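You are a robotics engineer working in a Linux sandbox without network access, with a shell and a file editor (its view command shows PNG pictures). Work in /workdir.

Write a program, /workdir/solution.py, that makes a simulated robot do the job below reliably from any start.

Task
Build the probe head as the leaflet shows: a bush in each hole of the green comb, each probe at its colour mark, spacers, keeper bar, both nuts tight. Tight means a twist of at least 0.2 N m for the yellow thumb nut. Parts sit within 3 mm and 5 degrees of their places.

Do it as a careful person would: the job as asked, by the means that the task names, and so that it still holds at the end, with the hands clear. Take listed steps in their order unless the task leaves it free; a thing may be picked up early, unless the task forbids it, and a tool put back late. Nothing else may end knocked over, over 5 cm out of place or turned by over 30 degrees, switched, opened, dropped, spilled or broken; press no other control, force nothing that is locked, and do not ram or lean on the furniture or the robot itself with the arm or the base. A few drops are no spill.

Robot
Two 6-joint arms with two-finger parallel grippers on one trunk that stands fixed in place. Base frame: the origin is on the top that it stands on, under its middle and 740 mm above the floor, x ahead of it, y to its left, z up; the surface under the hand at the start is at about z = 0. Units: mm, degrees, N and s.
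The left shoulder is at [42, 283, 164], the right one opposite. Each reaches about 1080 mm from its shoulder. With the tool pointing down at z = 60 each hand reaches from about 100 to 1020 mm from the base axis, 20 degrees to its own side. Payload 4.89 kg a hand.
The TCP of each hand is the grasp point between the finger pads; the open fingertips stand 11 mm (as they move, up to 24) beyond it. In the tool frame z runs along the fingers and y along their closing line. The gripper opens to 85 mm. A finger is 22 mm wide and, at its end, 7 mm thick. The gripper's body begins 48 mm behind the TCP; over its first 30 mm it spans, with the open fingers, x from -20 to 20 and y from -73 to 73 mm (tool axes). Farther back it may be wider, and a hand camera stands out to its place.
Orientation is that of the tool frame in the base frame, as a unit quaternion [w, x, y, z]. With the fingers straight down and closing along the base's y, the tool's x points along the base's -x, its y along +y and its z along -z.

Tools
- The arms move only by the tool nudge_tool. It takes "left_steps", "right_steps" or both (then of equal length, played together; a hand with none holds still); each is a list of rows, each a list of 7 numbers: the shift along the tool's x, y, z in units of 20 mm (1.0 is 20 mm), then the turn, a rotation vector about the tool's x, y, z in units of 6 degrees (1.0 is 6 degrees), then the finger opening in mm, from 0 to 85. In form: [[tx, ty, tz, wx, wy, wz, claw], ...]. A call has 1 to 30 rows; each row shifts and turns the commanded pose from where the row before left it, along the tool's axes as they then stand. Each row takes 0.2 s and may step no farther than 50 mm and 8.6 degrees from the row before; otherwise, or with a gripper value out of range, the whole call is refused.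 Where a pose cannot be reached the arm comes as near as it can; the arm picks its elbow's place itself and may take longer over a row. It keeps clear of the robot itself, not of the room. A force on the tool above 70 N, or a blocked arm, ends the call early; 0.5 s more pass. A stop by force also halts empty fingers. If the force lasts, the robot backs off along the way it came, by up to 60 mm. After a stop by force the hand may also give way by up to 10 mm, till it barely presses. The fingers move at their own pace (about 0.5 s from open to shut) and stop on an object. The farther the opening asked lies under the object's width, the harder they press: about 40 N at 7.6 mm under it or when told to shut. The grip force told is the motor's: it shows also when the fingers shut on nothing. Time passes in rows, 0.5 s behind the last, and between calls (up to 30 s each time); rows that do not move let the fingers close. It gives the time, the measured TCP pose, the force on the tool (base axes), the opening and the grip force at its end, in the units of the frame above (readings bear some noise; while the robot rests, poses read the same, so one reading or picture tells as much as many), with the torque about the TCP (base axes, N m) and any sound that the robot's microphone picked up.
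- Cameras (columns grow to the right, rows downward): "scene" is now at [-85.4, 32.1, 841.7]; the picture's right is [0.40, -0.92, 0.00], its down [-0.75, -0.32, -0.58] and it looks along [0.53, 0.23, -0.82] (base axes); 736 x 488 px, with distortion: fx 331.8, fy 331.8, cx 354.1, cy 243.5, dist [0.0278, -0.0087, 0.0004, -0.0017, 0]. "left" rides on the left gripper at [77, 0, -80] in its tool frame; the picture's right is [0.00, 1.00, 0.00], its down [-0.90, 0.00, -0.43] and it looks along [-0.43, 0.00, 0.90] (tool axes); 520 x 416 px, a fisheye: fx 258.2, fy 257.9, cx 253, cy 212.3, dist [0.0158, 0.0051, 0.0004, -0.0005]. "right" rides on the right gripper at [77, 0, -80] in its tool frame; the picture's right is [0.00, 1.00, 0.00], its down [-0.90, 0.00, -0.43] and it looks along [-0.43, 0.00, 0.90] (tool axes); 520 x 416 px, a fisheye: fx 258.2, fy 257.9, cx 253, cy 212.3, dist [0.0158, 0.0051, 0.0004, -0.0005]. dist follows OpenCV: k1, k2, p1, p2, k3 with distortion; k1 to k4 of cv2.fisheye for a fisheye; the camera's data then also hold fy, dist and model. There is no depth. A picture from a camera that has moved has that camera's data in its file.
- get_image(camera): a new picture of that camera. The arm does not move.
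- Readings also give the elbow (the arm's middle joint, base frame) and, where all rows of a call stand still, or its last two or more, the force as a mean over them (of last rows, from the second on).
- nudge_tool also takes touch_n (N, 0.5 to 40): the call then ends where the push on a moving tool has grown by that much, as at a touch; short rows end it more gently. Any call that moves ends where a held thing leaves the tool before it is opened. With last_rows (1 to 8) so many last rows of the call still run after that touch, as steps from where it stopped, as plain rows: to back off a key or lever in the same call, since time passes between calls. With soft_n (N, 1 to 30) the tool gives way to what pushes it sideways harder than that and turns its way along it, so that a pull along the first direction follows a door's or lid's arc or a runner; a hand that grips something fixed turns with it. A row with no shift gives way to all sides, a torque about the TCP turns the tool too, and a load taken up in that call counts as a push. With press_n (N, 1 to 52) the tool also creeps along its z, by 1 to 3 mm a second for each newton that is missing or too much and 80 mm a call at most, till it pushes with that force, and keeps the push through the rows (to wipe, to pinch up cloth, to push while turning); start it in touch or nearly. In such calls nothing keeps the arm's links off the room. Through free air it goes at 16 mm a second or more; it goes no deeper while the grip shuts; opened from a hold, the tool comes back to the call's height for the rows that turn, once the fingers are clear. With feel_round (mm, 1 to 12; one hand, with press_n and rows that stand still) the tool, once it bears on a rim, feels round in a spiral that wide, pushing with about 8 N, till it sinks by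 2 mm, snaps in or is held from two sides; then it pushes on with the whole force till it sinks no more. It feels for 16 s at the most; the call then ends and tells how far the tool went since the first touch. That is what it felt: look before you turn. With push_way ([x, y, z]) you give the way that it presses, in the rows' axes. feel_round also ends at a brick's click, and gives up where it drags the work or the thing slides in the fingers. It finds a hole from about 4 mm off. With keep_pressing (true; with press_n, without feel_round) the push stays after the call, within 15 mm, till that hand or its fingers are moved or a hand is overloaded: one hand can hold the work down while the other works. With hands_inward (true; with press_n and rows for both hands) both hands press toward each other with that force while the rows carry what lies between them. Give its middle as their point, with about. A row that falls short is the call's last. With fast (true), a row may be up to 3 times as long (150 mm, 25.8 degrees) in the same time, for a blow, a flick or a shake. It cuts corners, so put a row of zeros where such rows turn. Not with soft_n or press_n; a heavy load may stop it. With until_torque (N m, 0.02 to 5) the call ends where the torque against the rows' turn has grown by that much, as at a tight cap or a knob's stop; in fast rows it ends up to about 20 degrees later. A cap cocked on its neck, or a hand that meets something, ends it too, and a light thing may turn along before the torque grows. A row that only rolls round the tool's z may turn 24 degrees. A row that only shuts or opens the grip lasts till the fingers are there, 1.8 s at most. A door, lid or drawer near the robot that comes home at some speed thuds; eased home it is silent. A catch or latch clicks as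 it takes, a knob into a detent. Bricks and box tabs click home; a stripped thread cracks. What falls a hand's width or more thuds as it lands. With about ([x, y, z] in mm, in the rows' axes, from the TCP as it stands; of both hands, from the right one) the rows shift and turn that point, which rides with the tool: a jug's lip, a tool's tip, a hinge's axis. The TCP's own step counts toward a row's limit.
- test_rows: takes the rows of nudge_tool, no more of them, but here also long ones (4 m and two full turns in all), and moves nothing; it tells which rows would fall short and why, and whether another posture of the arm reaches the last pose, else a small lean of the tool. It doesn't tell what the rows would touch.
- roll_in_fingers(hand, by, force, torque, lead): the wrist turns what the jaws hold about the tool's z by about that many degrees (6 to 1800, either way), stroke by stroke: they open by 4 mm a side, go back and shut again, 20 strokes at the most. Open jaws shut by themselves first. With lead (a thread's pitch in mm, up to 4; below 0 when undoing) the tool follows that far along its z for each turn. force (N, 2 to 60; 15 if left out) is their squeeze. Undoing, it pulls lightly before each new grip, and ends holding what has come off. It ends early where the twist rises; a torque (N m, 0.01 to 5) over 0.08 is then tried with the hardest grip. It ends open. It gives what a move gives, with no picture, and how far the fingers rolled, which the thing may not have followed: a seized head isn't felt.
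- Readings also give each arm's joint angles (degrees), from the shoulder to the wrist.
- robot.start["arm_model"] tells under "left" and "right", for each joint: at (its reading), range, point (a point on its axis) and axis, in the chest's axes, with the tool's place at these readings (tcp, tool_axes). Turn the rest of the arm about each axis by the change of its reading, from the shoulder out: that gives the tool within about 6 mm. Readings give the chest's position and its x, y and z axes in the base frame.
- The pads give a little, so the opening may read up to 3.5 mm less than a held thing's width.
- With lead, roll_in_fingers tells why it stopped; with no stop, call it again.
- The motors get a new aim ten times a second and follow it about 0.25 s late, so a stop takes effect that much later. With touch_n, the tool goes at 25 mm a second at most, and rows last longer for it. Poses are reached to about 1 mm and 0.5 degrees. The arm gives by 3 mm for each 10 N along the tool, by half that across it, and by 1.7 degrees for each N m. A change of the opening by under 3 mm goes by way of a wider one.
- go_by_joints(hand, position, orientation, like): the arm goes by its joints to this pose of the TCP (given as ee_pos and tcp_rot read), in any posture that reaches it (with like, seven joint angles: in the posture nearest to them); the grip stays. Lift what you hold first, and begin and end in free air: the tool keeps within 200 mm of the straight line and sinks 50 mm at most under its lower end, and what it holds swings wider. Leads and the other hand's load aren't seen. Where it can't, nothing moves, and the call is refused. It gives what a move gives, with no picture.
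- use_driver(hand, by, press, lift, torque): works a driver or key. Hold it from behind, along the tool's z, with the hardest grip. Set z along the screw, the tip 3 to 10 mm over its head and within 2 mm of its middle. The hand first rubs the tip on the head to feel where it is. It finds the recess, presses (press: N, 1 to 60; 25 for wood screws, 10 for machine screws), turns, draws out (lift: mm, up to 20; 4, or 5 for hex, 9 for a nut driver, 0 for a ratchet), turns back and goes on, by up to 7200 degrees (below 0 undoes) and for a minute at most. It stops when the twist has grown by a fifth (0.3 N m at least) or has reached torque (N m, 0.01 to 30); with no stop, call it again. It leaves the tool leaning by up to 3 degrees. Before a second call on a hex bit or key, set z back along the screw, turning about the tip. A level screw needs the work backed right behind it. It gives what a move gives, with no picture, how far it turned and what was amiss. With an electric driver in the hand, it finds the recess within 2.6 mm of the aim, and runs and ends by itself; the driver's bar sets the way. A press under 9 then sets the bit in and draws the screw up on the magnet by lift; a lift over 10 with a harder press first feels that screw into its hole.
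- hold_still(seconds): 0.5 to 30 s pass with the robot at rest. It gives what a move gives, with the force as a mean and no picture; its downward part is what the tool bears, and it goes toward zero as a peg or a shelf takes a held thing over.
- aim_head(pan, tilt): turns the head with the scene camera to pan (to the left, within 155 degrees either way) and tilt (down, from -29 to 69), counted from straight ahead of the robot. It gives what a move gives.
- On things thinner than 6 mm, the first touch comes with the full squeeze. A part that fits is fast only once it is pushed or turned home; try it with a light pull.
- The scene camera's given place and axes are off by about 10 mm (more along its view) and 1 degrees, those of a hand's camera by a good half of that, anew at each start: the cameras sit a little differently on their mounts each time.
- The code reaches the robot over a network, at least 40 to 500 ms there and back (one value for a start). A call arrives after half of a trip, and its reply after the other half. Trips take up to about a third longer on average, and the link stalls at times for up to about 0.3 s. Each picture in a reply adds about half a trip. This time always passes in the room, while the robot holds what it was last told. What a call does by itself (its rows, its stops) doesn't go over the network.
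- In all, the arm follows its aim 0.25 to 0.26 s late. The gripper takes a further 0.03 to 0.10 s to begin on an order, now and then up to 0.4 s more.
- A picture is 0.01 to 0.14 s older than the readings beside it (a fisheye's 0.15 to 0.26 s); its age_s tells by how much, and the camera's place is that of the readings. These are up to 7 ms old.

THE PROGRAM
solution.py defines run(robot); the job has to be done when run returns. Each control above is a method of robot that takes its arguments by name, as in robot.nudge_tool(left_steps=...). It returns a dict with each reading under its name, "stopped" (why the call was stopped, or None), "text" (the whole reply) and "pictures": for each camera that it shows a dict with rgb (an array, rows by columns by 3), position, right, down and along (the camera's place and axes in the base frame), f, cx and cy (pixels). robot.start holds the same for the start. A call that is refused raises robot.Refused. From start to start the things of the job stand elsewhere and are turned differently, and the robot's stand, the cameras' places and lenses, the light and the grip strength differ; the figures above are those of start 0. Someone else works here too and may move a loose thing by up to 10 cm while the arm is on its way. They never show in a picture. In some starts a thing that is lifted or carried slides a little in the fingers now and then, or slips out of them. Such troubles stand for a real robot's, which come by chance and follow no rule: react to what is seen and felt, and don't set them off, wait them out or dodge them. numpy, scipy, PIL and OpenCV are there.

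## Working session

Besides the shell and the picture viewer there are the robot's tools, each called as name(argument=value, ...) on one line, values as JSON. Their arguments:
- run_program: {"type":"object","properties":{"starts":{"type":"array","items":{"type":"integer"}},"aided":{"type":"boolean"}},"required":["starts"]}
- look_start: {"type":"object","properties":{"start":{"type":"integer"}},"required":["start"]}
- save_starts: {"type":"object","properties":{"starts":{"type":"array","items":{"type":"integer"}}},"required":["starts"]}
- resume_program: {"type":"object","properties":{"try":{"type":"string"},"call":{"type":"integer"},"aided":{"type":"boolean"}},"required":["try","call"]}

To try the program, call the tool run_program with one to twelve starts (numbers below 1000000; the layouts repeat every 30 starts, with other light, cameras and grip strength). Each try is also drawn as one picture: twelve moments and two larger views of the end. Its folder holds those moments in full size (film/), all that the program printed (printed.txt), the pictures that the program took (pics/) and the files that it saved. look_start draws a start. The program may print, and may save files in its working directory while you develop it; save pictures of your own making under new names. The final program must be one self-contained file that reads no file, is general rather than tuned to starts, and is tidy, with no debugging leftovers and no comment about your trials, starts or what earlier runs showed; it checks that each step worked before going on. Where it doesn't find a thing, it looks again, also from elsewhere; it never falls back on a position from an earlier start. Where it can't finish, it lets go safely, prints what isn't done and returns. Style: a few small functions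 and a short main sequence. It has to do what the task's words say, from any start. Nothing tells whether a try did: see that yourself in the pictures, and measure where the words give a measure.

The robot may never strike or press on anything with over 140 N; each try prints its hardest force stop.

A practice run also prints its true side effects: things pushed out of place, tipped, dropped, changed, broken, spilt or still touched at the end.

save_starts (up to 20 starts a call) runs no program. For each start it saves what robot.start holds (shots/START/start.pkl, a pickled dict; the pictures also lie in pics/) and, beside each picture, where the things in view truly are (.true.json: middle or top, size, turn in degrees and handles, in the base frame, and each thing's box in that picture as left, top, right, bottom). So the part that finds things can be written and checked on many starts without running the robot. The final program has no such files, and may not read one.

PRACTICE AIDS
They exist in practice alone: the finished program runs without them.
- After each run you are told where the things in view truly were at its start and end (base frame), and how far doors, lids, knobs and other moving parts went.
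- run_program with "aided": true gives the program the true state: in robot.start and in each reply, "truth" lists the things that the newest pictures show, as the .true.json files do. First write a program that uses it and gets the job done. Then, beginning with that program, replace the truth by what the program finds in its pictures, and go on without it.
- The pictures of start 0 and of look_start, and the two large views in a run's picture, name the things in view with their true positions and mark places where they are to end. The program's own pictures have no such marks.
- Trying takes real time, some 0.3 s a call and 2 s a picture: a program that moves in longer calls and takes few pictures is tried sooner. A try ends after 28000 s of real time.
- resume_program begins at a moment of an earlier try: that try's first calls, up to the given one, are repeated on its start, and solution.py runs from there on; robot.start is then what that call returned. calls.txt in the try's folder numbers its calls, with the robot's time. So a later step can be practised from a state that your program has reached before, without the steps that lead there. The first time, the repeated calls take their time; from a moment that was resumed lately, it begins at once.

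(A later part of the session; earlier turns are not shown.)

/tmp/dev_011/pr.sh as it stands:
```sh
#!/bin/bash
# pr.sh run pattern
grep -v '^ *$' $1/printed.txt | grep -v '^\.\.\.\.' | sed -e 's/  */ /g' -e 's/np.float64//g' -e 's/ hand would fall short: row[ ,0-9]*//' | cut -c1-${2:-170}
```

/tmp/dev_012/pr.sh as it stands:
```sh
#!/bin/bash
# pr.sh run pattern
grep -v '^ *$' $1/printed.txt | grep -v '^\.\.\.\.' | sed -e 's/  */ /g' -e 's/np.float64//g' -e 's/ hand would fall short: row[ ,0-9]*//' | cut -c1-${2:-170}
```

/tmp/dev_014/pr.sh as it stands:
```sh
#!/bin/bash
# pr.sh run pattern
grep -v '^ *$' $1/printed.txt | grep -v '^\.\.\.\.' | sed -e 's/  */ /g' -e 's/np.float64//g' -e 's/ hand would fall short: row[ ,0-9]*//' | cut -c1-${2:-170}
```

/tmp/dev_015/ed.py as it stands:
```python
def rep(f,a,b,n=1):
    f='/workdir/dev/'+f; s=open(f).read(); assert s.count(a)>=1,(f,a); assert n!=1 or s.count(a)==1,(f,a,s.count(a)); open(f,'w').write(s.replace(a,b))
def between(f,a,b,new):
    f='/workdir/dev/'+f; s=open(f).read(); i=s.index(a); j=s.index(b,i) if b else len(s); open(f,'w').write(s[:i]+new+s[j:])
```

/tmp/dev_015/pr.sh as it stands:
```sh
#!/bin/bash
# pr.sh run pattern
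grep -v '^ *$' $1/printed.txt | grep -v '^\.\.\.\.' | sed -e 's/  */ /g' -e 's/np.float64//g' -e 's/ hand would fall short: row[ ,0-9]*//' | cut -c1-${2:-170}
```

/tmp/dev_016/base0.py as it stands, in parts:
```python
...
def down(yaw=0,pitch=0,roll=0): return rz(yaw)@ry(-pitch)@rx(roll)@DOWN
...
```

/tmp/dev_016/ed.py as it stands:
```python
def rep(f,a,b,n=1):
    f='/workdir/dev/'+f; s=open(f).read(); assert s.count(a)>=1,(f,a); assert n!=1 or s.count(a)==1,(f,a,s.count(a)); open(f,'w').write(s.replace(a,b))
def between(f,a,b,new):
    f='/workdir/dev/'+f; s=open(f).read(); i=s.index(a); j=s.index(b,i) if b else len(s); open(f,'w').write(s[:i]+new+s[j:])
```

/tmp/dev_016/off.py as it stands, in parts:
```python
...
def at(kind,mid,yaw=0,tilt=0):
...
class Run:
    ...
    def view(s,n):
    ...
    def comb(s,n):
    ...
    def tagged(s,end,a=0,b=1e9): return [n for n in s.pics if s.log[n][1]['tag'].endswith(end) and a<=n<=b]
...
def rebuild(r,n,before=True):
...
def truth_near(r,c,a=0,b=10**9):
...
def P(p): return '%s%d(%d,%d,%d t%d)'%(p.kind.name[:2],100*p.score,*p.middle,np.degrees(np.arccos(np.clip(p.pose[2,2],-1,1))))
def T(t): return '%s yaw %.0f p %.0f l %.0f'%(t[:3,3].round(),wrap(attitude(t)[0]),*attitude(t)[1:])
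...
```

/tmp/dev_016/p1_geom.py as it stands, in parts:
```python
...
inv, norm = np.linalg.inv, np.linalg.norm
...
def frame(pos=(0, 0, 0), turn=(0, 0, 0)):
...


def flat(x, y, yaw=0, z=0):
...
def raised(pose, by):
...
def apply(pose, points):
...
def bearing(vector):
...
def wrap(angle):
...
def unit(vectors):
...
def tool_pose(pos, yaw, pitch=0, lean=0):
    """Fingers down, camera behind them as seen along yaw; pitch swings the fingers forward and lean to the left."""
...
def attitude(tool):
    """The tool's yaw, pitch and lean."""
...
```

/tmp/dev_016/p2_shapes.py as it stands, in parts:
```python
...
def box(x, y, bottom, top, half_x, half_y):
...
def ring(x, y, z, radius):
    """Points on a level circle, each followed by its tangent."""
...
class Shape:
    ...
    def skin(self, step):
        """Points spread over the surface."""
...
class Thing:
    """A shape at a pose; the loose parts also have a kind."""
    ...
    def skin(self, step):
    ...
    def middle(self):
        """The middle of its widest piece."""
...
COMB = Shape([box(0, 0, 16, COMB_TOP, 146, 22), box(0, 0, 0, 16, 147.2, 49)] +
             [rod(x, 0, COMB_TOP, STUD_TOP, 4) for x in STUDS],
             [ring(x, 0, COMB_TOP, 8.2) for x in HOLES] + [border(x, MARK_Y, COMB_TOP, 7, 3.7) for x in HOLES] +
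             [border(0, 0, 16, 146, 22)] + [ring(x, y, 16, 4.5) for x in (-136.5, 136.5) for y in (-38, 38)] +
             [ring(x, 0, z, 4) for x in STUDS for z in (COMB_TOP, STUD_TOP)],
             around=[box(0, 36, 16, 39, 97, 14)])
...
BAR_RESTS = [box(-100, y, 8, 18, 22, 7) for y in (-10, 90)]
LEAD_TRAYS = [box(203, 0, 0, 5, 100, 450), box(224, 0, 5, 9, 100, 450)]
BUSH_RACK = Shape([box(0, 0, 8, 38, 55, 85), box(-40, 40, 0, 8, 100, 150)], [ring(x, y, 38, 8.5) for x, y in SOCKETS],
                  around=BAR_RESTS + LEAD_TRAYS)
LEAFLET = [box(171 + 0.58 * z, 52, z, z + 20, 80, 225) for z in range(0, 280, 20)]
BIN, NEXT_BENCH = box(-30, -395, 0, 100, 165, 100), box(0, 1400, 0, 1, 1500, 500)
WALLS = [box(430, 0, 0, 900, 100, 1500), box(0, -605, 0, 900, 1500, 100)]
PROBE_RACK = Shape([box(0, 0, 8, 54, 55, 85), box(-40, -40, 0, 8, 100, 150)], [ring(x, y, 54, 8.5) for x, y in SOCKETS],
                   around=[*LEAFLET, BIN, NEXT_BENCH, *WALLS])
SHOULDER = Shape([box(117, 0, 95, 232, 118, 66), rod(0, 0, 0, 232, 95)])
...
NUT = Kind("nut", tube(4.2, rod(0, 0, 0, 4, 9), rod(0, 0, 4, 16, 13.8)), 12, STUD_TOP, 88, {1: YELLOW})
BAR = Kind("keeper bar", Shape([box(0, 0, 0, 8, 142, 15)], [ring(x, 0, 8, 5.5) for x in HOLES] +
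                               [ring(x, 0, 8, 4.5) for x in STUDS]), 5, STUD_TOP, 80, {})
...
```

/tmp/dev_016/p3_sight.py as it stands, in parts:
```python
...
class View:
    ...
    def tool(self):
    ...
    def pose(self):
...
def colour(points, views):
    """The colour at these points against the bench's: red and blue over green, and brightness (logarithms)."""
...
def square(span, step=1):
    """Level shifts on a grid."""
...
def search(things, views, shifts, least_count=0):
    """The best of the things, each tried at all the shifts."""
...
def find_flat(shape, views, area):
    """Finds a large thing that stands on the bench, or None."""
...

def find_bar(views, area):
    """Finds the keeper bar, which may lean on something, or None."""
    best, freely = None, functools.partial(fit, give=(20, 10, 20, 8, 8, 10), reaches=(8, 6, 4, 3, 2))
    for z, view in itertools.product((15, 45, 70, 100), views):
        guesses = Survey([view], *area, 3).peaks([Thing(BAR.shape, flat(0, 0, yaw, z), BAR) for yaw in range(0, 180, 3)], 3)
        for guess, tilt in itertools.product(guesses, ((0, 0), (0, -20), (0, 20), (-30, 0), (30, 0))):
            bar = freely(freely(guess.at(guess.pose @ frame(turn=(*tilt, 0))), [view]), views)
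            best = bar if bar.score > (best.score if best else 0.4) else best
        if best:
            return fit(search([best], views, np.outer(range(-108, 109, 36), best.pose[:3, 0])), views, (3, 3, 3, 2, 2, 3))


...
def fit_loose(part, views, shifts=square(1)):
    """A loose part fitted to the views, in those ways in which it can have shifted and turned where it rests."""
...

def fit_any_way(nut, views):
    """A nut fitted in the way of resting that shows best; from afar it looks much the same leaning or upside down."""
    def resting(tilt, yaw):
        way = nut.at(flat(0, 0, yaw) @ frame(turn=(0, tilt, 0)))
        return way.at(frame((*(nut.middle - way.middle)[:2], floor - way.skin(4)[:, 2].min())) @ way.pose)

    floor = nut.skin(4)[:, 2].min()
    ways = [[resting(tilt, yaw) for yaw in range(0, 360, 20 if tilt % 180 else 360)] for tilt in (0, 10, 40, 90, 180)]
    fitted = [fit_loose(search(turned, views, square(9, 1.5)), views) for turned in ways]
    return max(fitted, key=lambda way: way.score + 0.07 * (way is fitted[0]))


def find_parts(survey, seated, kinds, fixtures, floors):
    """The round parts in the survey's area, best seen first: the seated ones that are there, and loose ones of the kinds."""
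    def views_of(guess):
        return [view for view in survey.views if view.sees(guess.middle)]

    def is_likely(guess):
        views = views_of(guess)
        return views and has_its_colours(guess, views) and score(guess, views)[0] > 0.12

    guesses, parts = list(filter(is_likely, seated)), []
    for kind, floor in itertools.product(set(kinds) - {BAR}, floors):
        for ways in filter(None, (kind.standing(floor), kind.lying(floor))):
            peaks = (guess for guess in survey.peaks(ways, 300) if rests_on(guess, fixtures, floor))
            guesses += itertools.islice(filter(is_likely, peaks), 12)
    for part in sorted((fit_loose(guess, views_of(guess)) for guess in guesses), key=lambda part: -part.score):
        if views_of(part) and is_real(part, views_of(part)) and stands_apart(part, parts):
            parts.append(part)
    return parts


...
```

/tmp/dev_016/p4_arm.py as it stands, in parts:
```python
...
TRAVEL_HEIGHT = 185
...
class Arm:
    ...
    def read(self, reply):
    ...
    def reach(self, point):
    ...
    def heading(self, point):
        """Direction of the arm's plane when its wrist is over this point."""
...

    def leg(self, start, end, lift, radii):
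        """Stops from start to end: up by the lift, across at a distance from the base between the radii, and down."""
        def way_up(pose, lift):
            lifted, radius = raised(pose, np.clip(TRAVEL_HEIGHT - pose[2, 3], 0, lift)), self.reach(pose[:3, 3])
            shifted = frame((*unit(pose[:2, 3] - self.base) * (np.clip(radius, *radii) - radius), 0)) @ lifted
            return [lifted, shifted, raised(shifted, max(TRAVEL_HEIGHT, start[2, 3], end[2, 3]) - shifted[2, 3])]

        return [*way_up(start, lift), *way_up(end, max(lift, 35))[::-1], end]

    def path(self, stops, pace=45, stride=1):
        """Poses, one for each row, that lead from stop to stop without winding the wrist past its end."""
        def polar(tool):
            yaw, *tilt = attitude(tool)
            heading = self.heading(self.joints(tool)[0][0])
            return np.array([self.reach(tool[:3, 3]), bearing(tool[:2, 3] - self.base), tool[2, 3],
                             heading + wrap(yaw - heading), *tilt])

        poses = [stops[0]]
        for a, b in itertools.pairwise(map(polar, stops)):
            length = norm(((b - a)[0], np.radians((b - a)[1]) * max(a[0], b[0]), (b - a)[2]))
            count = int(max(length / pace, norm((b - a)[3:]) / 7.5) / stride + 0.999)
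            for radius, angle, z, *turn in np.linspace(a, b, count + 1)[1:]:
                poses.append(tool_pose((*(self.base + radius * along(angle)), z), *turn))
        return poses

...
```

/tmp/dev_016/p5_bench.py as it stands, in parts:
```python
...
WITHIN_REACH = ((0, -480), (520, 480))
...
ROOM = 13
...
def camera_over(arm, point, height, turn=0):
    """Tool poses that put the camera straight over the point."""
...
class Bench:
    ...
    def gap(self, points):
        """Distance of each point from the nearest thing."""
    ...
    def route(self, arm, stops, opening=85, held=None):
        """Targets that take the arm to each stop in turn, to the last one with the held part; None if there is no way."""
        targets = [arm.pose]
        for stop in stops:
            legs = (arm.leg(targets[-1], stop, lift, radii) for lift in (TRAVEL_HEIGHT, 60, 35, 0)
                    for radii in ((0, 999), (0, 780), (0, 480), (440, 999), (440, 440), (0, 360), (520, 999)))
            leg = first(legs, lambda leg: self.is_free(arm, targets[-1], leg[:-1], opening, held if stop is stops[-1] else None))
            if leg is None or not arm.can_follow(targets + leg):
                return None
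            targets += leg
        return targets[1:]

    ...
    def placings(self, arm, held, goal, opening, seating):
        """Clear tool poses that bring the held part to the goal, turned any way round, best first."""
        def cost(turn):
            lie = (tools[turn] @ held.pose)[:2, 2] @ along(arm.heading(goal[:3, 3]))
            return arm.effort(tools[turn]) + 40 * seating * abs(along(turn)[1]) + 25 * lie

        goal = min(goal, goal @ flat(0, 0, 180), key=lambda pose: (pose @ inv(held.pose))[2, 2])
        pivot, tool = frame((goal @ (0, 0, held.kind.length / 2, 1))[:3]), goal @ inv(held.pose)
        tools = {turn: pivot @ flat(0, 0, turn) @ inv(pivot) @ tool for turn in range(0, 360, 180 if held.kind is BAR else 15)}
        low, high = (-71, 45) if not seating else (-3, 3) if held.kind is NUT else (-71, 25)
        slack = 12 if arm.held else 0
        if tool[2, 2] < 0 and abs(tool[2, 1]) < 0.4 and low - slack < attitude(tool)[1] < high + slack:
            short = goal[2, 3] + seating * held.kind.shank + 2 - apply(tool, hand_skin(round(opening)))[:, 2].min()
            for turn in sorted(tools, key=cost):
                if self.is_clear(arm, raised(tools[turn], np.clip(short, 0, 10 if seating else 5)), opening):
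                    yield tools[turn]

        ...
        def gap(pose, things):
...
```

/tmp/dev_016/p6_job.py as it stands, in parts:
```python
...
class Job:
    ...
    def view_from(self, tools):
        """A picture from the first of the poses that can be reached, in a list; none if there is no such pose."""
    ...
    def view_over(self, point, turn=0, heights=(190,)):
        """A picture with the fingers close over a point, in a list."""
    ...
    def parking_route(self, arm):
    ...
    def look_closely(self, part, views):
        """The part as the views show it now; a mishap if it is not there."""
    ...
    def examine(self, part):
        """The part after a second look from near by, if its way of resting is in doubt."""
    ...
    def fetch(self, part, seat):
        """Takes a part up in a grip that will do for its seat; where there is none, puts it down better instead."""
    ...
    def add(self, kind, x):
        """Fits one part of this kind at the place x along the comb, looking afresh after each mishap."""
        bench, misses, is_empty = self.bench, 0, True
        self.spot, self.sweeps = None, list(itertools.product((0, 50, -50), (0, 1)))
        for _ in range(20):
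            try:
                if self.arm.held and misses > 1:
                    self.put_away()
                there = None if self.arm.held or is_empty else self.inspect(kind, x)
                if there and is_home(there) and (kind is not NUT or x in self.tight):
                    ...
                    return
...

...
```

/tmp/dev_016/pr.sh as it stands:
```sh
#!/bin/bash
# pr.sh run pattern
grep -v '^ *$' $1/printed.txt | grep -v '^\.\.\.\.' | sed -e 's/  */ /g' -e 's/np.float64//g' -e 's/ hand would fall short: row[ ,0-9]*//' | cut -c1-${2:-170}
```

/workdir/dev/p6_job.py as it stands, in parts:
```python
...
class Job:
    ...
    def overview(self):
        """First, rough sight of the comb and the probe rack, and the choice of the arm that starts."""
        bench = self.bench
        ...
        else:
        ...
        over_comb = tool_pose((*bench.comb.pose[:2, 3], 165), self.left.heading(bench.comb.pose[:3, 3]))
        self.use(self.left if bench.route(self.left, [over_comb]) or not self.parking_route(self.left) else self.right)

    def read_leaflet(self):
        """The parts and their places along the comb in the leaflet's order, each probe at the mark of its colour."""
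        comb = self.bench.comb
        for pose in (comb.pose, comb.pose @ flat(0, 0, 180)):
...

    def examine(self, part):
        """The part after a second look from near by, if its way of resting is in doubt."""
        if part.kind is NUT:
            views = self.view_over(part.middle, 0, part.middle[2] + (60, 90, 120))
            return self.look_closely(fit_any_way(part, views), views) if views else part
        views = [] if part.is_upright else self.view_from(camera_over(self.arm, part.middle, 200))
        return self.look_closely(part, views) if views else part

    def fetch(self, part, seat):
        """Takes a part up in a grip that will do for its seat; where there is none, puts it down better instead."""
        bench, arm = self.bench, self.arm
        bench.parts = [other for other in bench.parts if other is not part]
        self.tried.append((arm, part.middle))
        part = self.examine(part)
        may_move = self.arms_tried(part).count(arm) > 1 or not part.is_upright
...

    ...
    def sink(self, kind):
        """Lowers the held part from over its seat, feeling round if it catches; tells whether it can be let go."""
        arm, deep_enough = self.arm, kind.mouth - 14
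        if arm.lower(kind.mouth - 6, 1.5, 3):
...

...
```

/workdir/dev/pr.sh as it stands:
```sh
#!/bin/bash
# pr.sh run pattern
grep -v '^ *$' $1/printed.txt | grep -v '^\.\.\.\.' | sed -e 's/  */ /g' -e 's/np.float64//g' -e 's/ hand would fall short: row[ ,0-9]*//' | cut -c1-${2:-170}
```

```bash
cd /workdir; export OMP_NUM_THREADS=1; cat > /tmp/e1.py <<'E'
exec(open('/workdir/dev/ed.py').read())
# routes that straighten the hand on the way
between('p4_arm.py','    def leg(self','    def path(self','''    def leg(self, start, end, tilt, lift, radii):
        """Stops from start to end: up by the lift, across with this share of the hand's tilt, and down.

        On the way across the hand keeps a distance from the base between the radii."""
        def way_up(pose, lift):
            lifted, radius = raised(pose, np.clip(TRAVEL_HEIGHT - pose[2, 3], 0, lift)), self.reach(pose[:3, 3])
            shifted = frame((*unit(pose[:2, 3] - self.base) * (np.clip(radius, *radii) - radius), 0)) @ lifted
            top = raised(shifted, max(TRAVEL_HEIGHT, start[2, 3], end[2, 3]) - shifted[2, 3])
            return [lifted, shifted, top, tool_pose(top[:3, 3], *np.multiply(attitude(top), (1, tilt, tilt)))]

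        return [*way_up(start, lift), *way_up(end, max(lift, 35))[::-1], end]

''')
rep('p5_bench.py','''            legs = (arm.leg(targets[-1], stop, lift, radii) for lift in (TRAVEL_HEIGHT, 60, 35, 0)
''','''            tilts = (1,) if min(targets[-1][2, 2], stop[2, 2], key=abs) < -0.85 else (1, 0.3)
            legs = (arm.leg(targets[-1], stop, tilt, lift, radii) for lift in (TRAVEL_HEIGHT, 60, 35, 0) for tilt in tilts
''')
rep('p5_bench.py','np.clip(short, 0, 10 if seating else 5)','np.clip(short, 0, (10 if seating else 5) + slack / 3)')
rep('p6_job.py','kind.mouth - 14','kind.mouth - 11')
# trays belong to the surroundings of the probe rack
rep('p2_shapes.py','''LEAD_TRAYS = [box(203, 0, 0, 5, 100, 450), box(224, 0, 5, 9, 100, 450)]
''','')
rep('p2_shapes.py','around=BAR_RESTS + LEAD_TRAYS','around=BAR_RESTS')
rep('p2_shapes.py','''BIN, NEXT_BENCH =''','''LEAD_TRAYS = [box(203, 580, 0, 5, 100, 450), box(224, 580, 5, 9, 100, 450)]
BIN, NEXT_BENCH =''')
rep('p2_shapes.py','around=[*LEAFLET, BIN,','around=[*LEAFLET, *LEAD_TRAYS, BIN,')
rep('p6_job.py','''not self.parking_route(self.left) else self.right)
''','''not self.parking_route(self.left) else self.right)
        rack = bench.racks[PROBE_RACK]
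        if views := self.view_from(camera_over(self.arm, rack.middle, 285)):
            bench.racks[PROBE_RACK] = find_flat(PROBE_RACK, views, WITHIN_REACH) or rack
''')
rep('p6_job.py','"""First, rough sight of the comb and the probe rack, and the choice of the arm that starts."""','"""Finds the comb and the probe rack, and chooses the arm that starts."""')
# the comb's base plate is no bar
rep('p3_sight.py','def find_bar(views, area):','def find_bar(views, area, comb):')
rep('p3_sight.py','''            best = bar if bar.score > (best.score if best else 0.4) else best
''','''            if bar.score > (best.score if best else 0.4) and comb.gap(bar.skin(5)).min() > -4.2:
                best = bar
''')
rep('p6_job.py','find_bar(views, area)','find_bar(views, area, bench.comb)')
# which end of the nut is which
between('p3_sight.py','def fit_any_way','def find_parts','''def shows_right_end(nut, view):
    """Whether the nut's end that faces the view has its colour: the top is yellow and the foot is steel."""
    facing = unit(view.pose[:3, 3] - nut.middle) @ nut.pose[:3, 2]
    blue = colour(apply(nut.pose, ring(0, 0, NUT.length * (facing > 0), 6.5)[:, :3]), [view])[1]
    return abs(facing) < 0.25 or (blue < -0.4) == (facing > 0)


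def fit_any_way(nut, views):
    """A nut fitted in the way of resting that shows best; from afar it looks much the same leaning or upside down."""
    def resting(tilt, yaw):
        way = nut.at(flat(0, 0, yaw) @ frame(turn=(0, tilt, 0)))
        return way.at(frame((*(nut.middle - way.middle)[:2], floor - way.skin(4)[:, 2].min())) @ way.pose)

    floor = nut.skin(4)[:, 2].min()
    ways = [[resting(tilt, yaw) for yaw in range(0, 360, 20 if tilt % 180 else 360)] for tilt in (0, 10, 40, 180)]
    ways += [[resting(90, middle + yaw) for yaw in range(-40, 41, 10)] for middle in range(0, 360, 90)]
    fitted = [fit_loose(search(turned, views, square(9, 1.5)), views) for turned in ways]
    return max(fitted, key=lambda way: way.score + 0.07 * (way is fitted[0]) +
               0.2 * all(shows_right_end(way, view) for view in views))


''')
between('p6_job.py','    def examine(self','    def fetch(self','''    def examine(self, part):
        """The part after a second look from near by, if its way of resting is in doubt."""
        if part.kind is not NUT:
            views = [] if part.is_upright else self.view_from(camera_over(self.arm, part.middle, 200))
            return self.look_closely(part, views) if views else part
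        heights = part.middle[2] + (60, 90, 120)
        views = self.view_over(part.middle, 0, heights)
        nut = fit_any_way(part, views) if views else part
        if abs(nut.pose[2, 2]) < 0.6:
            end_on = wrap(2 * (bearing(nut.pose[:, 2]) - self.arm.heading(nut.middle))) / 2
            views += self.view_over(nut.middle, end_on, heights)
        return self.look_closely(fit_any_way(nut, views) if len(views) > 1 else nut, views) if views else part

''')
E
python /tmp/e1.py; cat > /tmp/u5.py <<'E'
exec(open('/workdir/dev/off.py').read())
import sys
for run in sorted(glob.glob('/workdir/runs/01[56]_*'))[int(sys.argv[1])::2]:
    r=Run(run.split('/')[-1])
    for n in r.tagged('examine'):
        st=[e for e in r.ev if e[0]<n and e[1]=='fetch'][-1][3]; v=r.view(n)
        cands=[Thing(NUT.shape,p,NUT,s) for k,p,s in st['parts'] if k=='nut']
        if not cands or not any(k=='keeper bar' for k,x in st['built']) or v.tool[2,3]>150: continue
        nut=min(cands,key=lambda p:norm(p.middle[:2]-v.tool[:2,3]))
        t=time.time(); a=fit_any_way(nut,[v]); facing = unit(v.pose[:3, 3] - a.middle) @ a.pose[:3, 2]
        blue = colour(apply(a.pose, ring(0, 0, NUT.length * (facing > 0), 6.5)[:, :3]), [v])[1]
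        print(run[-11:],n,P(nut),'->',P(a),bearing(a.pose[:,2]).round(),'facing %.2f blue %.2f'%(facing,blue),[k[1][2:] for k in truth_near(r,a.middle,n,n+1)],'%.0fs'%(time.time()-t))
E
python /tmp/u5.py 0 > /tmp/o0 & python /tmp/u5.py 1 > /tmp/o1; wait; cat /tmp/o0 /tmp/o1 | sort
```

```text
/015_start6 630 nu81(239,-325,17 t0) -> nu79(240,-326,17 t0) 165.0 facing 0.96 blue -1.13 [] 0s
/015_start6 651 nu72(167,-250,18 t0) -> nu72(168,-250,18 t0) -81.0 facing 0.96 blue -1.06 [(-89.0, 0)] 0s
/015_start6 782 nu78(239,-327,17 t0) -> nu79(239,-326,17 t0) 165.0 facing 0.96 blue -1.14 [] 0s
/015_start6 804 nu90(130,19,10 t0) -> nu74(132,19,9 t0) -145.0 facing 0.96 blue -1.19 [] 0s
/015_start6 829 nu78(130,19,10 t0) -> nu72(131,18,10 t0) 121.0 facing 0.97 blue -1.13 [] 0s
/015_start6 866 nu77(167,-251,18 t0) -> nu73(168,-250,18 t0) 177.0 facing 0.96 blue -1.07 [(-89.0, 0)] 0s
/015_start6 888 nu90(210,20,10 t0) -> nu72(209,20,9 t0) 100.0 facing 0.87 blue -1.06 [] 0s
/015_start6 913 nu76(209,20,10 t0) -> nu69(209,19,10 t0) -77.0 facing 0.88 blue -1.06 [] 0s
/015_start6 950 nu76(130,19,10 t0) -> nu75(131,19,10 t0) 163.0 facing 0.96 blue -1.15 [] 0s
015_start31 1049 nu75(225,-253,18 t0) -> nu79(224,-253,18 t0) -165.0 facing 0.88 blue -1.17 [] 0s
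015_start31 1103 nu90(110,-19,10 t0) -> nu78(110,-20,10 t0) -126.0 facing 0.98 blue -0.83 [] 0s
015_start31 1126 nu90(110,-20,9 t0) -> nu41(114,-21,9 t0) 46.0 facing 0.91 blue -0.91 [] 0s
015_start31 1147 nu90(110,-60,10 t0) -> nu68(112,-60,9 t0) 92.0 facing 0.97 blue -1.32 [] 0s
015_start31 602 nu74(212,-342,18 t0) -> nu69(213,-343,18 t0) -151.0 facing 0.96 blue -1.05 [(-65.0, 0)] 0s
015_start31 622 nu72(224,-252,18 t0) -> nu80(224,-253,18 t0) -158.0 facing 0.88 blue -1.16 [] 0s
015_start31 814 nu73(224,-252,18 t0) -> nu79(224,-253,18 t0) -139.0 facing 0.88 blue -1.15 [] 0s
015_start31 855 nu70(213,-342,17 t0) -> nu71(214,-342,17 t0) -165.0 facing 0.96 blue -1.00 [(-65.0, 0)] 0s
015_start31 877 nu90(110,-19,9 t0) -> nu78(110,-18,10 t0) -142.0 facing 0.97 blue -0.79 [(-35.0, 0)] 0s
015_start31 899 nu61(109,-17,9 t0) -> nu38(111,-18,9 t0) 56.0 facing 0.91 blue -0.89 [] 0s
015_start31 924 nu65(110,-18,10 t0) -> nu75(110,-18,10 t0) -136.0 facing 0.98 blue -0.89 [(-35.0, 0)] 0s
015_start31 948 nu90(110,-20,10 t0) -> nu46(111,-21,9 t0) 25.0 facing 0.92 blue -0.83 [] 0s
015_start31 972 nu90(110,-59,10 t0) -> nu67(108,-59,10 t0) -135.0 facing 0.97 blue -1.01 [] 0s
015_start32 628 nu80(172,-197,10 t0) -> nu73(173,-197,10 t0) 155.0 facing 0.97 blue -0.95 [(129.0, 0)] 0s
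015_start32 648 nu75(140,-110,10 t0) -> nu71(140,-110,10 t0) 35.0 facing 0.97 blue -0.90 [(118.0, 0)] 0s
015_start32 751 nu77(172,-197,10 t0) -> nu72(173,-197,10 t0) 149.0 facing 0.97 blue -0.96 [(129.0, 0)] 0s
015_start32 772 nu90(170,-19,10 t0) -> nu73(170,-20,9 t0) -108.0 facing 0.88 blue -0.89 [(158.0, 0)] 0s
015_start38 506 nu80(235,-264,10 t0) -> nu74(236,-264,10 t0) -168.0 facing 0.88 blue -1.11 [(0.0, 0)] 0s
015_start38 538 nu74(235,-264,10 t0) -> nu70(237,-265,10 t0) 151.0 facing 0.89 blue -1.05 [(0.0, 0)] 0s
015_start38 579 nu72(236,-265,9 t0) -> nu75(237,-264,10 t0) -173.0 facing 0.88 blue -1.07 [(0.0, 0)] 0s
015_start38 605 nu90(170,-20,10 t0) -> nu72(170,-22,9 t0) -87.0 facing 0.89 blue -0.84 [] 0s
015_start38 635 nu49(247,-187,9 t0) -> nu73(247,-184,11 t21) -163.0 facing 0.99 blue -1.11 [(-176.0, 33)] 0s
015_start38 660 nu90(170,-19,9 t0) -> nu67(169,-21,9 t0) 58.0 facing 0.88 blue -1.26 [] 0s
015_start39 546 nu79(147,-203,9 t0) -> nu68(147,-204,9 t0) 173.0 facing 0.97 blue -1.03 [(-69.0, 0)] 0s
015_start39 637 nu73(147,-204,10 t0) -> nu71(147,-204,10 t0) 137.0 facing 0.97 blue -1.04 [(-69.0, 0)] 0s
015_start39 659 nu90(150,-20,10 t0) -> nu69(149,-20,9 t0) -77.0 facing 0.89 blue -0.76 [(-38.0, 0)] 0s
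015_start39 689 nu48(280,-266,9 t0) -> nu71(280,-265,13 t39) -74.0 facing 0.66 blue -1.02 [] 0s
015_start40 558 nu68(247,-242,11 t0) -> nu75(247,-242,12 t11) 178.0 facing 0.95 blue -0.82 [] 0s
015_start40 580 nu90(190,-40,10 t0) -> nu72(189,-39,9 t0) -5.0 facing 0.87 blue -0.89 [] 0s
015_start40 646 nu73(276,-402,9 t0) -> nu66(277,-401,9 t0) 1.0 facing 0.89 blue -1.11 [] 0s
015_start40 779 nu74(276,-401,9 t0) -> nu77(277,-401,9 t0) 112.0 facing 0.87 blue -1.34 [] 0s
015_start40 819 nu90(190,-39,10 t0) -> nu67(189,-40,9 t0) -34.0 facing 0.88 blue -1.20 [] 0s
015_start41 573 nu80(275,-219,18 t0) -> nu79(275,-219,18 t0) 162.0 facing 0.89 blue -1.03 [] 0s
015_start41 603 nu70(268,-266,10 t0) -> nu64(268,-265,10 t0) -60.0 facing 0.89 blue -1.15 [] 0s
015_start41 660 nu79(169,36,9 t0) -> nu73(170,36,9 t0) -126.0 facing 0.89 blue -0.88 [] 0s
015_start45 470 nu79(182,-99,10 t0) -> nu75(182,-99,10 t0) 160.0 facing 0.95 blue -0.82 [(-151.0, 0)] 0s
015_start45 489 nu68(246,-48,10 t0) -> nu77(247,-47,11 t10) 174.0 facing 0.89 blue -0.62 [(-148.0, 9)] 0s
015_start45 513 nu90(170,39,10 t0) -> nu71(167,38,9 t0) 30.0 facing 0.86 blue -0.84 [(-53.0, 0)] 0s
015_start45 557 nu73(182,-99,10 t0) -> nu71(181,-100,9 t0) 53.0 facing 0.88 blue -1.20 [(-151.0, 0)] 0s
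015_start47 498 nu78(265,-186,18 t0) -> nu78(265,-186,18 t0) -165.0 facing 0.90 blue -0.97 [] 0s
015_start47 526 nu50(242,-124,13 t91) -> nu56(242,-124,13 t91) 170.0 facing 0.28 blue -0.53 [(-98.0, 90)] 0s
015_start47 549 nu90(170,-20,10 t0) -> nu72(171,-21,9 t0) -63.0 facing 0.90 blue -0.80 [(-127.0, 0)] 0s
015_start75 461 nu79(182,-100,10 t0) -> nu75(182,-100,10 t0) 128.0 facing 0.97 blue -0.87 [(-151.0, 0)] 0s
015_start75 480 nu69(245,-49,10 t0) -> nu72(246,-48,12 t9) -176.0 facing 0.94 blue -0.61 [(-148.0, 9)] 0s
015_start75 505 nu90(169,0,9 t0) -> nu72(168,-1,9 t0) -103.0 facing 0.89 blue -0.85 [(126.0, 0)] 0s
015_start75 543 nu75(181,-100,10 t0) -> nu74(183,-100,10 t0) 65.0 facing 0.87 blue -1.17 [(-151.0, 0)] 0s
016_start36 628 nu81(239,-326,18 t0) -> nu80(240,-326,18 t0) 162.0 facing 0.96 blue -1.12 [(-161.0, 0)] 0s
016_start36 647 nu73(167,-250,18 t0) -> nu74(168,-249,18 t0) 40.0 facing 0.96 blue -1.07 [(-89.0, 0)] 0s
016_start36 776 nu78(239,-327,17 t0) -> nu80(240,-326,18 t0) 155.0 facing 0.96 blue -1.09 [(-161.0, 0)] 0s
016_start36 797 nu90(190,20,10 t0) -> nu71(189,21,9 t0) -122.0 facing 0.88 blue -0.93 [] 0s
016_start36 822 nu80(188,21,10 t0) -> nu68(189,20,10 t0) 31.0 facing 0.87 blue -1.17 [] 0s
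016_start36 854 nu76(167,-251,18 t0) -> nu73(168,-250,18 t0) 113.0 facing 0.96 blue -1.03 [] 0s
016_start36 875 nu90(170,19,10 t0) -> nu71(170,19,9 t0) -45.0 facing 0.87 blue -0.92 [] 0s
016_start39 520 nu79(147,-204,9 t0) -> nu66(147,-204,10 t0) -173.0 facing 0.97 blue -1.04 [(-69.0, 0)] 0s
016_start39 611 nu74(147,-204,9 t0) -> nu71(147,-203,10 t0) 147.0 facing 0.97 blue -1.07 [(-69.0, 0)] 0s
016_start39 632 nu90(170,-39,10 t0) -> nu70(169,-39,9 t0) -49.0 facing 0.89 blue -0.80 [(-42.0, 0)] 0s
016_start39 661 nu48(279,-267,9 t0) -> nu70(279,-265,13 t39) -74.0 facing 0.65 blue -1.03 [] 0s
016_start39 685 nu90(170,-39,10 t0) -> nu65(171,-41,9 t0) 9.0 facing 0.86 blue -1.11 [] 0s
016_start68 479 nu81(236,-264,10 t0) -> nu74(236,-264,10 t0) -174.0 facing 0.89 blue -1.11 [] 0s
016_start68 537 nu76(236,-265,10 t0) -> nu73(237,-264,10 t0) -165.0 facing 0.88 blue -1.10 [] 0s
016_start68 558 nu90(170,-39,10 t0) -> nu73(170,-37,9 t0) 101.0 facing 0.89 blue -0.86 [] 0s
016_start68 589 nu49(248,-186,9 t0) -> nu79(247,-186,13 t29) 178.0 facing 0.98 blue -1.09 [] 0s
016_start68 613 nu90(170,-39,9 t0) -> nu70(171,-39,9 t0) 108.0 facing 0.87 blue -1.17 [] 0s
016_start69 1143 nu50(169,-21,13 t93) -> nu60(169,-21,12 t92) -135.0 facing 0.45 blue -0.81 [] 0s
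016_start69 1167 nu90(170,-19,9 t0) -> nu4(167,-17,13 t90) -59.0 facing -0.49 blue 0.05 [] 0s
016_start69 1218 nu75(99,-31,10 t0) -> nu55(100,-32,11 t18) 165.0 facing 1.00 blue -1.11 [] 0s
016_start69 1243 nu90(150,-60,10 t0) -> nu72(150,-61,9 t0) -25.0 facing 0.86 blue -0.87 [] 0s
016_start69 523 nu82(147,-203,10 t0) -> nu67(147,-203,10 t0) 177.0 facing 0.96 blue -1.12 [(-69.0, 0)] 0s
016_start69 614 nu78(147,-203,10 t0) -> nu67(148,-203,10 t0) -169.0 facing 0.96 blue -1.10 [(-69.0, 0)] 0s
016_start69 636 nu90(170,-39,10 t0) -> nu72(169,-38,9 t0) -4.0 facing 0.86 blue -0.88 [(-45.0, 0)] 0s
016_start69 666 nu47(279,-266,9 t0) -> nu70(280,-265,13 t39) -77.0 facing 0.60 blue -1.01 [] 0s
016_start69 703 nu63(269,-302,9 t0) -> nu71(269,-302,5 t180) -16.0 facing -0.91 blue 0.03 [] 0s
016_start69 728 nu90(168,-41,13 t89) -> nu40(171,-42,13 t93) 41.0 facing 0.03 blue -0.27 [] 0s
016_start69 754 nu90(169,-38,13 t89) -> nu31(167,-32,13 t92) 109.0 facing -0.34 blue 0.04 [] 0s
016_start69 777 nu90(169,-19,10 t0) -> nu70(169,-19,5 t180) 118.0 facing -0.88 blue 0.00 [] 0s
016_start69 802 nu90(168,-21,13 t90) -> nu48(166,-21,13 t82) -139.0 facing 0.03 blue -0.46 [] 0s
016_start69 827 nu90(169,-20,10 t0) -> nu68(172,-24,5 t180) 32.0 facing -0.88 blue 0.01 [] 0s
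016_start69 853 nu90(168,-21,13 t89) -> nu51(165,-22,13 t99) 43.0 facing -0.04 blue 0.05 [] 0s
016_start69 878 nu90(169,-20,10 t0) -> nu69(168,-18,5 t180) -147.0 facing -0.87 blue 0.00 [] 0s
016_start69 902 nu90(168,-21,13 t89) -> nu46(167,-22,13 t80) -138.0 facing 0.04 blue -0.43 [] 0s
016_start70 524 nu71(247,-242,11 t0) -> nu76(248,-243,12 t11) 176.0 facing 0.95 blue -0.88 [(20.0, 10)] 0s
016_start70 545 nu90(170,-39,9 t0) -> nu74(170,-41,9 t0) -1.0 facing 0.88 blue -0.91 [] 0s
016_start70 607 nu76(276,-401,9 t0) -> nu77(277,-402,9 t0) 121.0 facing 0.87 blue -1.31 [] 0s
016_start70 732 nu74(276,-401,9 t0) -> nu70(277,-401,9 t0) 94.0 facing 0.91 blue -1.14 [] 0s
016_start70 769 nu50(288,-366,13 t92) -> nu49(289,-367,13 t91) 119.0 facing 0.35 blue -1.13 [] 0s
016_start70 792 nu90(169,-41,13 t89) -> nu39(163,-44,13 t103) 43.0 facing -0.03 blue 0.02 [] 0s
016_start70 816 nu90(169,-39,10 t0) -> nu53(177,-40,13 t91) -120.0 facing 0.48 blue -0.85 [] 0s
016_start70 845 nu46(177,-40,13 t90) -> nu49(178,-40,13 t91) -120.0 facing 0.46 blue -0.82 [] 0s
016_start70 879 nu43(177,-40,13 t93) -> nu46(176,-42,13 t104) 50.0 facing -0.03 blue 0.02 [] 0s
016_start70 901 nu90(170,-40,9 t0) -> nu67(171,-38,9 t0) -13.0 facing 0.86 blue -1.21 [] 0s
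016_start72 568 nu81(295,-323,18 t0) -> nu77(295,-323,18 t0) 150.0 facing 0.87 blue -1.21 [(-115.0, 0)] 0s
016_start72 599 nu80(158,-257,10 t0) -> nu72(159,-256,10 t0) 163.0 facing 0.96 blue -0.86 [(72.0, 0)] 0s
016_start72 687 nu78(158,-257,10 t0) -> nu70(158,-256,10 t0) 87.0 facing 0.96 blue -0.86 [(72.0, 0)] 0s
016_start72 709 nu90(170,-39,9 t0) -> nu74(171,-39,9 t0) 27.0 facing 0.86 blue -0.91 [(81.0, 0)] 0s
016_start76 512 nu83(342,-141,19 t0) -> nu82(342,-140,19 t0) -131.0 facing 0.87 blue -1.08 [(170.0, 0)] 0s
016_start76 540 nu77(270,-56,18 t0) -> nu80(270,-56,18 t0) -152.0 facing 0.87 blue -0.90 [(-67.0, 0)] 0s
016_start77 434 nu75(264,-185,18 t0) -> nu78(265,-185,18 t0) -172.0 facing 0.89 blue -0.98 [] 0s
016_start77 467 nu47(241,-124,13 t91) -> nu56(241,-123,13 t91) 171.0 facing 0.32 blue -0.57 [(-98.0, 90)] 0s
016_start77 490 nu90(170,-19,10 t0) -> nu71(170,-18,9 t0) -109.0 facing 0.89 blue -0.80 [(-128.0, 0)] 0s
016_start79 581 nu74(85,-83,10 t0) -> nu71(85,-83,10 t0) 139.0 facing 0.96 blue -1.23 [] 0s
016_start79 630 nu90(170,-39,9 t0) -> nu74(170,-37,9 t0) 30.0 facing 0.87 blue -0.87 [] 0s
016_start79 679 nu90(170,-20,9 t0) -> nu72(170,-18,9 t0) -43.0 facing 0.87 blue -0.83 [] 0s
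016_start79 701 nu76(169,-19,10 t0) -> nu65(169,-19,10 t0) -104.0 facing 0.87 blue -1.22 [] 0s
```

```bash
cd /workdir; dev/pr.sh runs/016_start70 200 | grep -v "test \[" | awk '/= nut 128/{f=1} f' | sed -n 9,75p
```

```text
Trying again: the left hand was stopped on its way.
#640 1220s inspect None 
#662 1239s survey (8 cpu)
#695 1284s survey (25 cpu)
#728 1352s survey nu74(276,-401) (22 cpu)
#732 1375s look_closely d [ 0.1 0. -0.1] s0.70 
#732 1375s examine ('nut [ 276.8 -401.5 -0. ] t0 s0.74', 'nut [ 277.4 -401.8 -0.3] t0 s0.70') 
#734 1375s pick ('right', 'nut [ 277.4 -401.8 -0.3] t0 s0.70', '[ 281.5 -398.8 32. ] yaw 36 p -20.0 l 0.0')
#737 1381s look_closely d [ 0.3 0.6 -0.1] s0.73 
#740 1385s look_closely d [ 0.1 0. -0.1] s0.76 
#743 1389s pick ('held [-6.4 -0. 32.2] r [ 0. -20. 0.] s0.00', 25.2) 
#743 1389s put_down (1, array([170., -40., 0.]), (1.0))
 #745 1392s ['put_down'] nudge z 170.5 [0. 0.3 0.8] stopped in row 7 (right hand): the held thing left the tool; the commanded pose is now the measured one
Trying again: the nut slipped out of the fingers.
#753 1405s inspect None 
#766 1420s survey nuT92_50(288,-366) (11 cpu)
#769 1434s look_closely d [-0. -0. -0.] s0.50 
#769 1434s examine ('nut [ 293.4 -375.2 13.8] t92 s0.50', 'nut [ 293.9 -375.9 13.4] t91 s0.50') 
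#771 1434s pick ('right', 'nut [ 293.9 -375.9 13.4] t91 s0.50', '[ 291.2 -370.8 32.4] yaw -62 p -20.0 l 0.0')
#774 1439s look_closely d [-0.2 0. -0.2] s0.51 
#776 1442s look_closely d [-0.1 -0.3 0.2] s0.51 
#779 1447s pick ('held [-11.8 0. 15. ] r [ -0. -111.8 -0. ] s0.00', 24.8) 
#779 1447s put_down (1, array([162. , -40. , 13.8]), (0.0))
#782 1453s look_at_held held [-11.7 -0.1 15.8] r [ 0. -111.8 0. ] s0.47 
 #784 1462s ['put_down'] nudge z 32.3 [-0.6 0.5 -0.3] stopped in row 5 (right hand): TOUCH
#792 1486s look_closely d [-0.5 0.3 -0.2] s0.33 
#792 1486s examine ('nut [174. -33.1 13.8] t90 s0.90', 'nut [170.8 -44. 5.5] t37 s0.33') 
#794 1486s pick ('left', 'nut [170.8 -44. 5.5] t37 s0.33', '[168.2 -37.2 33. ] yaw -69 p 0.0 l 0.0')
#797 1490s look_closely d [-1.1 -0.1 -0. ] s0.33 
#800 1494s look_closely d [-0. 0.1 0.1] s0.32 
#803 1499s pick ('held [-6.5 -0. 27.4] r [ 0. -37.8 0. ] s0.00', 26.2) 
#803 1499s put_down (1, array([170., -40., 0.]), (1.0))
#806 1503s look_at_held held [-6.5 0.6 27.4] r [ -0. -37.8 -0. ] s0.11 
 #807 1511s ['put_down'] nudge z 33.5 [0.3 0. 1.9] stopped in row 27 (left hand): TOUCH
#816 1532s look_closely d [ 0. 0. -0.1] s0.54 
#816 1532s examine ('nut [170. -40. 0.] t0 s0.90', 'nut [182.9 -31.5 13.7] t91 s0.54') 
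#818 1532s pick ('right', 'nut [182.9 -31.5 13.7] t91 s0.54', '[173.5 -47.4 32.7] yaw 60 p 30.0 l 0.0')
#821 1537s look_closely d [-0.1 -0.3 0. ] s0.59 
 #822 1540s ['pick'] nudge z 41.6 [-0.7 -0.1 -0.2] right hand out of reach, approached as far as the arm can: row 8 (row 8: the arm would meet the robot's body; short by 5.0 mm and 0.0 degrees)
Trying again: the fingers met something beside the nut.
#830 1554s inspect None 
#842 1568s survey nuT90_46(177,-40) (9 cpu)
#845 1580s look_closely d [ 0. 0.1 -0.1] s0.49 
#845 1580s examine ('nut [182.7 -31.9 13.6] t91 s0.46', 'nut [183.3 -31.5 13.4] t91 s0.49') 
#847 1580s pick ('right', 'nut [183.3 -31.5 13.4] t91 s0.49', '[173.9 -47.4 32.5] yaw 60 p 30.0 l 0.0')
#850 1585s look_closely d [-0.4 0.2 -0. ] s0.62 
 #852 1588s ['pick'] nudge z 42.6 [ 0.4 -0.7 -0.3] right hand out of reach, approached as far as the arm can: row 5 (row 5: the arm would meet the robot's body; short by 5.0 mm and 0.0 degrees)
Trying again: the fingers met something beside the nut.
#860 1603s inspect None 
#872 1616s survey nuT93_43(177,-40) (8 cpu)
#879 1644s look_closely d [-0.8 -4.4 -2.3] s0.46 
#879 1644s examine ('nut [172. -49.5 14.3] t93 s0.43', 'nut [183. -35.1 10.8] t76 s0.46') 
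#881 1644s pick ('left', 'nut [183. -35.1 10.8] t76 s0.46', '[173.4 -46.5 32.3] yaw 50 p 10.0 l 0.0')
#884 1651s look_closely d [0.2 4. 2.7] s0.57 
#887 1656s look_closely d [ 0.1 0.3 -0.3] s0.66 
#890 1661s pick ('held [-11.6 -0. 24.1] r [ 0. -65.7 0. ] s0.00', 25.2) 
#890 1661s put_down (1, array([170., -40., 0.]), (1.0))
#893 1668s look_at_held held [-11.7 0.2 24.6] r [ 0. -65.7 0. ] s0.69 
 #895 1677s ['put_down'] nudge z 20.3 [-0.4 -0.1 0.8] stopped in row 6 (left hand): TOUCH
#901 1687s look_closely d [ 0.1 -0.2 -0.3] s0.68 
#901 1687s examine ('nut [170. -40. -0.] t0 s0.90', 'nut [171.6 -39.1 -0.5] t0 s0.68') 
#903 1687s pick ('left', 'nut [171.6 -39.1 -0.5] t0 s0.68', '[171.6 -39.1 29.5] yaw -51 p 0.0 l 0.0')
#906 1691s look_closely d [ 0.1 -0. -0.2] s0.68 
#908 1694s look_closely d [ 0.1 0. -0. ] s0.70 
#911 1699s pick ('held [-0.1 0. 30.6] r [0. 0. 0.] s0.00', 26.5) 
#914 1704s look_at_held held [-1.1 0.1 30.6] r [ 0. 0. -0.] s0.57 
#916 1708s look_at_held held [-1.1 0.1 30.6] r [0. 0. 0.] s0.56 
```

```bash
cd /workdir; export OMP_NUM_THREADS=1; cat > /tmp/e2.py <<'E'
exec(open('/workdir/dev/ed.py').read())
between('p6_job.py','    def examine(self','    def fetch(self','''    def examine(self, part):
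        """The part after a second look from near by, if its way of resting is in doubt."""
        if part.kind is NUT:
            return self.examine_nut(part)
        views = [] if part.is_upright else self.view_from(camera_over(self.arm, part.middle, 200))
        return self.look_closely(part, views) if views else part

    def examine_nut(self, nut):
        """The nut as it shows from close above, and from its end as well if that leaves a doubt."""
        views, turn, heights = [], 0, nut.middle[2] + (60, 90, 120)
        for _ in range(2):
            views += self.view_over(nut.middle, turn, heights)
            seen = fit_any_way(nut, views) if views else nut
            if seen.score > 0.62:
                break
            turn = wrap(2 * (bearing(seen.pose[:, 2]) - self.arm.heading(seen.middle))) / 2
        return self.look_closely(seen, views) if views else nut

''')
rep('p6_job.py','for _ in range(20):','for _ in range(30):')
E
python /tmp/e2.py; cat > /tmp/u1.py <<'E'
exec(open('/workdir/dev/off.py').read())
r=Run('016_start71')
job=rebuild(r,219); a=job.left; b=job.bench
pl=list(b.placings(a,a.held,b.comb.pose@flat(90,0,0,28),a.width+ROOM,True))
print([T(t) for t in pl])
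for t in pl[:3]: print(T(t), [T(x) for x in b.route(a,[t],a.width,a.held) or []])
for t in list(b.placings(a,a.held,flat(410,240),30,False))[:3]: print(T(t), [T(x) for x in b.route(a,[t],a.width,a.held) or []])
print(job.parking_route(a) is not None)
E
python /tmp/u1.py; cat > /tmp/u6.py <<'E'
exec(open('/workdir/dev/off.py').read())
import sys
for run in sorted(glob.glob('/workdir/runs/01[456]_*'))[int(sys.argv[1])::2]:
    r=Run(run.split('/')[-1])
    ins=[e for e in r.ev if e[1]=='survey']
    for a,b in zip(ins[::2],ins[1::2]):
        ns=[n for n in r.pics if a[0]<n<=b[0]]
        if not ns or r.log[ns[0]][1]['tag']!='survey': continue
        vs=[r.view(n) for n in ns]; comb=Thing(COMB,b[3]['comb'][1]); area=comb.pose[:2, 3] + ((-170, -260), (230, 260))
        bar=find_bar(vs,area,comb); old=[P(Thing(BAR.shape,p,BAR,s)) for k,p,s in b[3]['parts'] if k=='keeper bar']
        print(run[-11:],a[0],old,'->',bar and (P(bar),comb.gap(bar.skin(5)).min().round(1),bar.skin(5)[:,2].min().round(1)),flush=True)
E
python /tmp/u6.py 0 > /tmp/o0 & python /tmp/u6.py 1 > /tmp/o1; wait; cat /tmp/o0 /tmp/o1 | sort
```

```text
['[346. 130.  68.] yaw 168 p -52 l -0', '[346. 127.  68.] yaw -177 p -52 l -0', '[346. 124.  68.] yaw -162 p -52 l -0']
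[346. 130.  68.] yaw 168 p -52 l -0 ['[342. 128. 185.] yaw -178 p -52 l -0', '[342. 128. 185.] yaw -178 p -52 l -0', '[342. 128. 185.] yaw -178 p -52 l -0', '[342. 128. 185.] yaw -178 p -52 l -0', '[346. 130. 185.] yaw 168 p -52 l -0', '[346. 130. 185.] yaw 168 p -52 l -0', '[346. 130. 185.] yaw 168 p -52 l -0', '[346. 130. 185.] yaw 168 p -52 l -0', '[346. 130.  68.] yaw 168 p -52 l -0']
[346. 127.  68.] yaw -177 p -52 l -0 ['[342. 128. 185.] yaw -178 p -52 l -0', '[342. 128. 185.] yaw -178 p -52 l -0', '[342. 128. 185.] yaw -178 p -52 l -0', '[342. 128. 185.] yaw -178 p -52 l -0', '[346. 127. 185.] yaw -177 p -52 l -0', '[346. 127. 185.] yaw -177 p -52 l -0', '[346. 127. 185.] yaw -177 p -52 l -0', '[346. 127. 185.] yaw -177 p -52 l -0', '[346. 127.  68.] yaw -177 p -52 l -0']
[346. 124.  68.] yaw -162 p -52 l -0 ['[342. 128. 185.] yaw -178 p -52 l -0', '[342. 128. 185.] yaw -178 p -52 l -0', '[342. 128. 185.] yaw -178 p -52 l -0', '[342. 128. 185.] yaw -178 p -52 l -0', '[346. 124. 185.] yaw -162 p -52 l -0', '[346. 124. 185.] yaw -162 p -52 l -0', '[346. 124. 185.] yaw -162 p -52 l -0', '[346. 124. 185.] yaw -162 p -52 l -0', '[346. 124.  68.] yaw -162 p -52 l -0']
[422. 243.  40.] yaw 15 p -52 l -0 ['[342. 128. 185.] yaw -178 p -52 l -0', '[342. 128. 185.] yaw -178 p -52 l -0', '[342. 128. 185.] yaw -178 p -52 l -0', '[342. 128. 185.] yaw -178 p -16 l -0', '[422. 243. 185.] yaw 15 p -16 l -0', '[422. 243. 185.] yaw 15 p -52 l -0', '[422. 243. 185.] yaw 15 p -52 l -0', '[422. 243. 185.] yaw 15 p -52 l -0', '[422. 243.  40.] yaw 15 p -52 l -0']
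[421. 246.  40.] yaw 30 p -52 l -0 ['[342. 128. 185.] yaw -178 p -52 l -0', '[342. 128. 185.] yaw -178 p -52 l -0', '[342. 128. 185.] yaw -178 p -52 l -0', '[342. 128. 185.] yaw -178 p -16 l -0', '[421. 246. 185.] yaw 30 p -16 l -0', '[421. 246. 185.] yaw 30 p -52 l -0', '[421. 246. 185.] yaw 30 p -52 l -0', '[421. 246. 185.] yaw 30 p -52 l -0', '[421. 246.  40.] yaw 30 p -52 l -0']
[419. 249.  40.] yaw 45 p -52 l -0 ['[342. 128. 185.] yaw -178 p -52 l -0', '[342. 128. 185.] yaw -178 p -52 l -0', '[342. 128. 185.] yaw -178 p -52 l -0', '[342. 128. 185.] yaw -178 p -16 l -0', '[419. 249. 185.] yaw 45 p -16 l -0', '[419. 249. 185.] yaw 45 p -52 l -0', '[419. 249. 185.] yaw 45 p -52 l -0', '[419. 249. 185.] yaw 45 p -52 l -0', '[419. 249.  40.] yaw 45 p -52 l -0']
True
/014_start6 21 [] -> None
/015_start6 21 [] -> None
014_start30 21 [] -> None
014_start32 21 [] -> None
014_start39 21 [] -> None
014_start41 21 [] -> None
014_start42 27 ['ke74(297,454,22 t0)'] -> ('ke74(297,454,22 t0)', np.float64(87.9), np.float64(18.2))
014_start46 21 [] -> None
015_start32 21 [] -> None
015_start36 21 [] -> None
015_start38 21 [] -> None
015_start39 21 [] -> None
015_start41 21 [] -> None
015_start69 21 [] -> None
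016_start36 21 ['ke47(81,94,19 t81)'] -> None
016_start36 37 [] -> None
016_start39 21 [] -> None
016_start66 21 ['ke41(123,88,10 t83)'] -> None
016_start68 21 [] -> None
016_start69 21 [] -> None
016_start71 21 [] -> None
016_start72 21 ['ke87(296,454,22 t1)'] -> ('ke87(296,454,22 t1)', np.float64(87.9), np.float64(18.1))
016_start76 21 [] -> None
```

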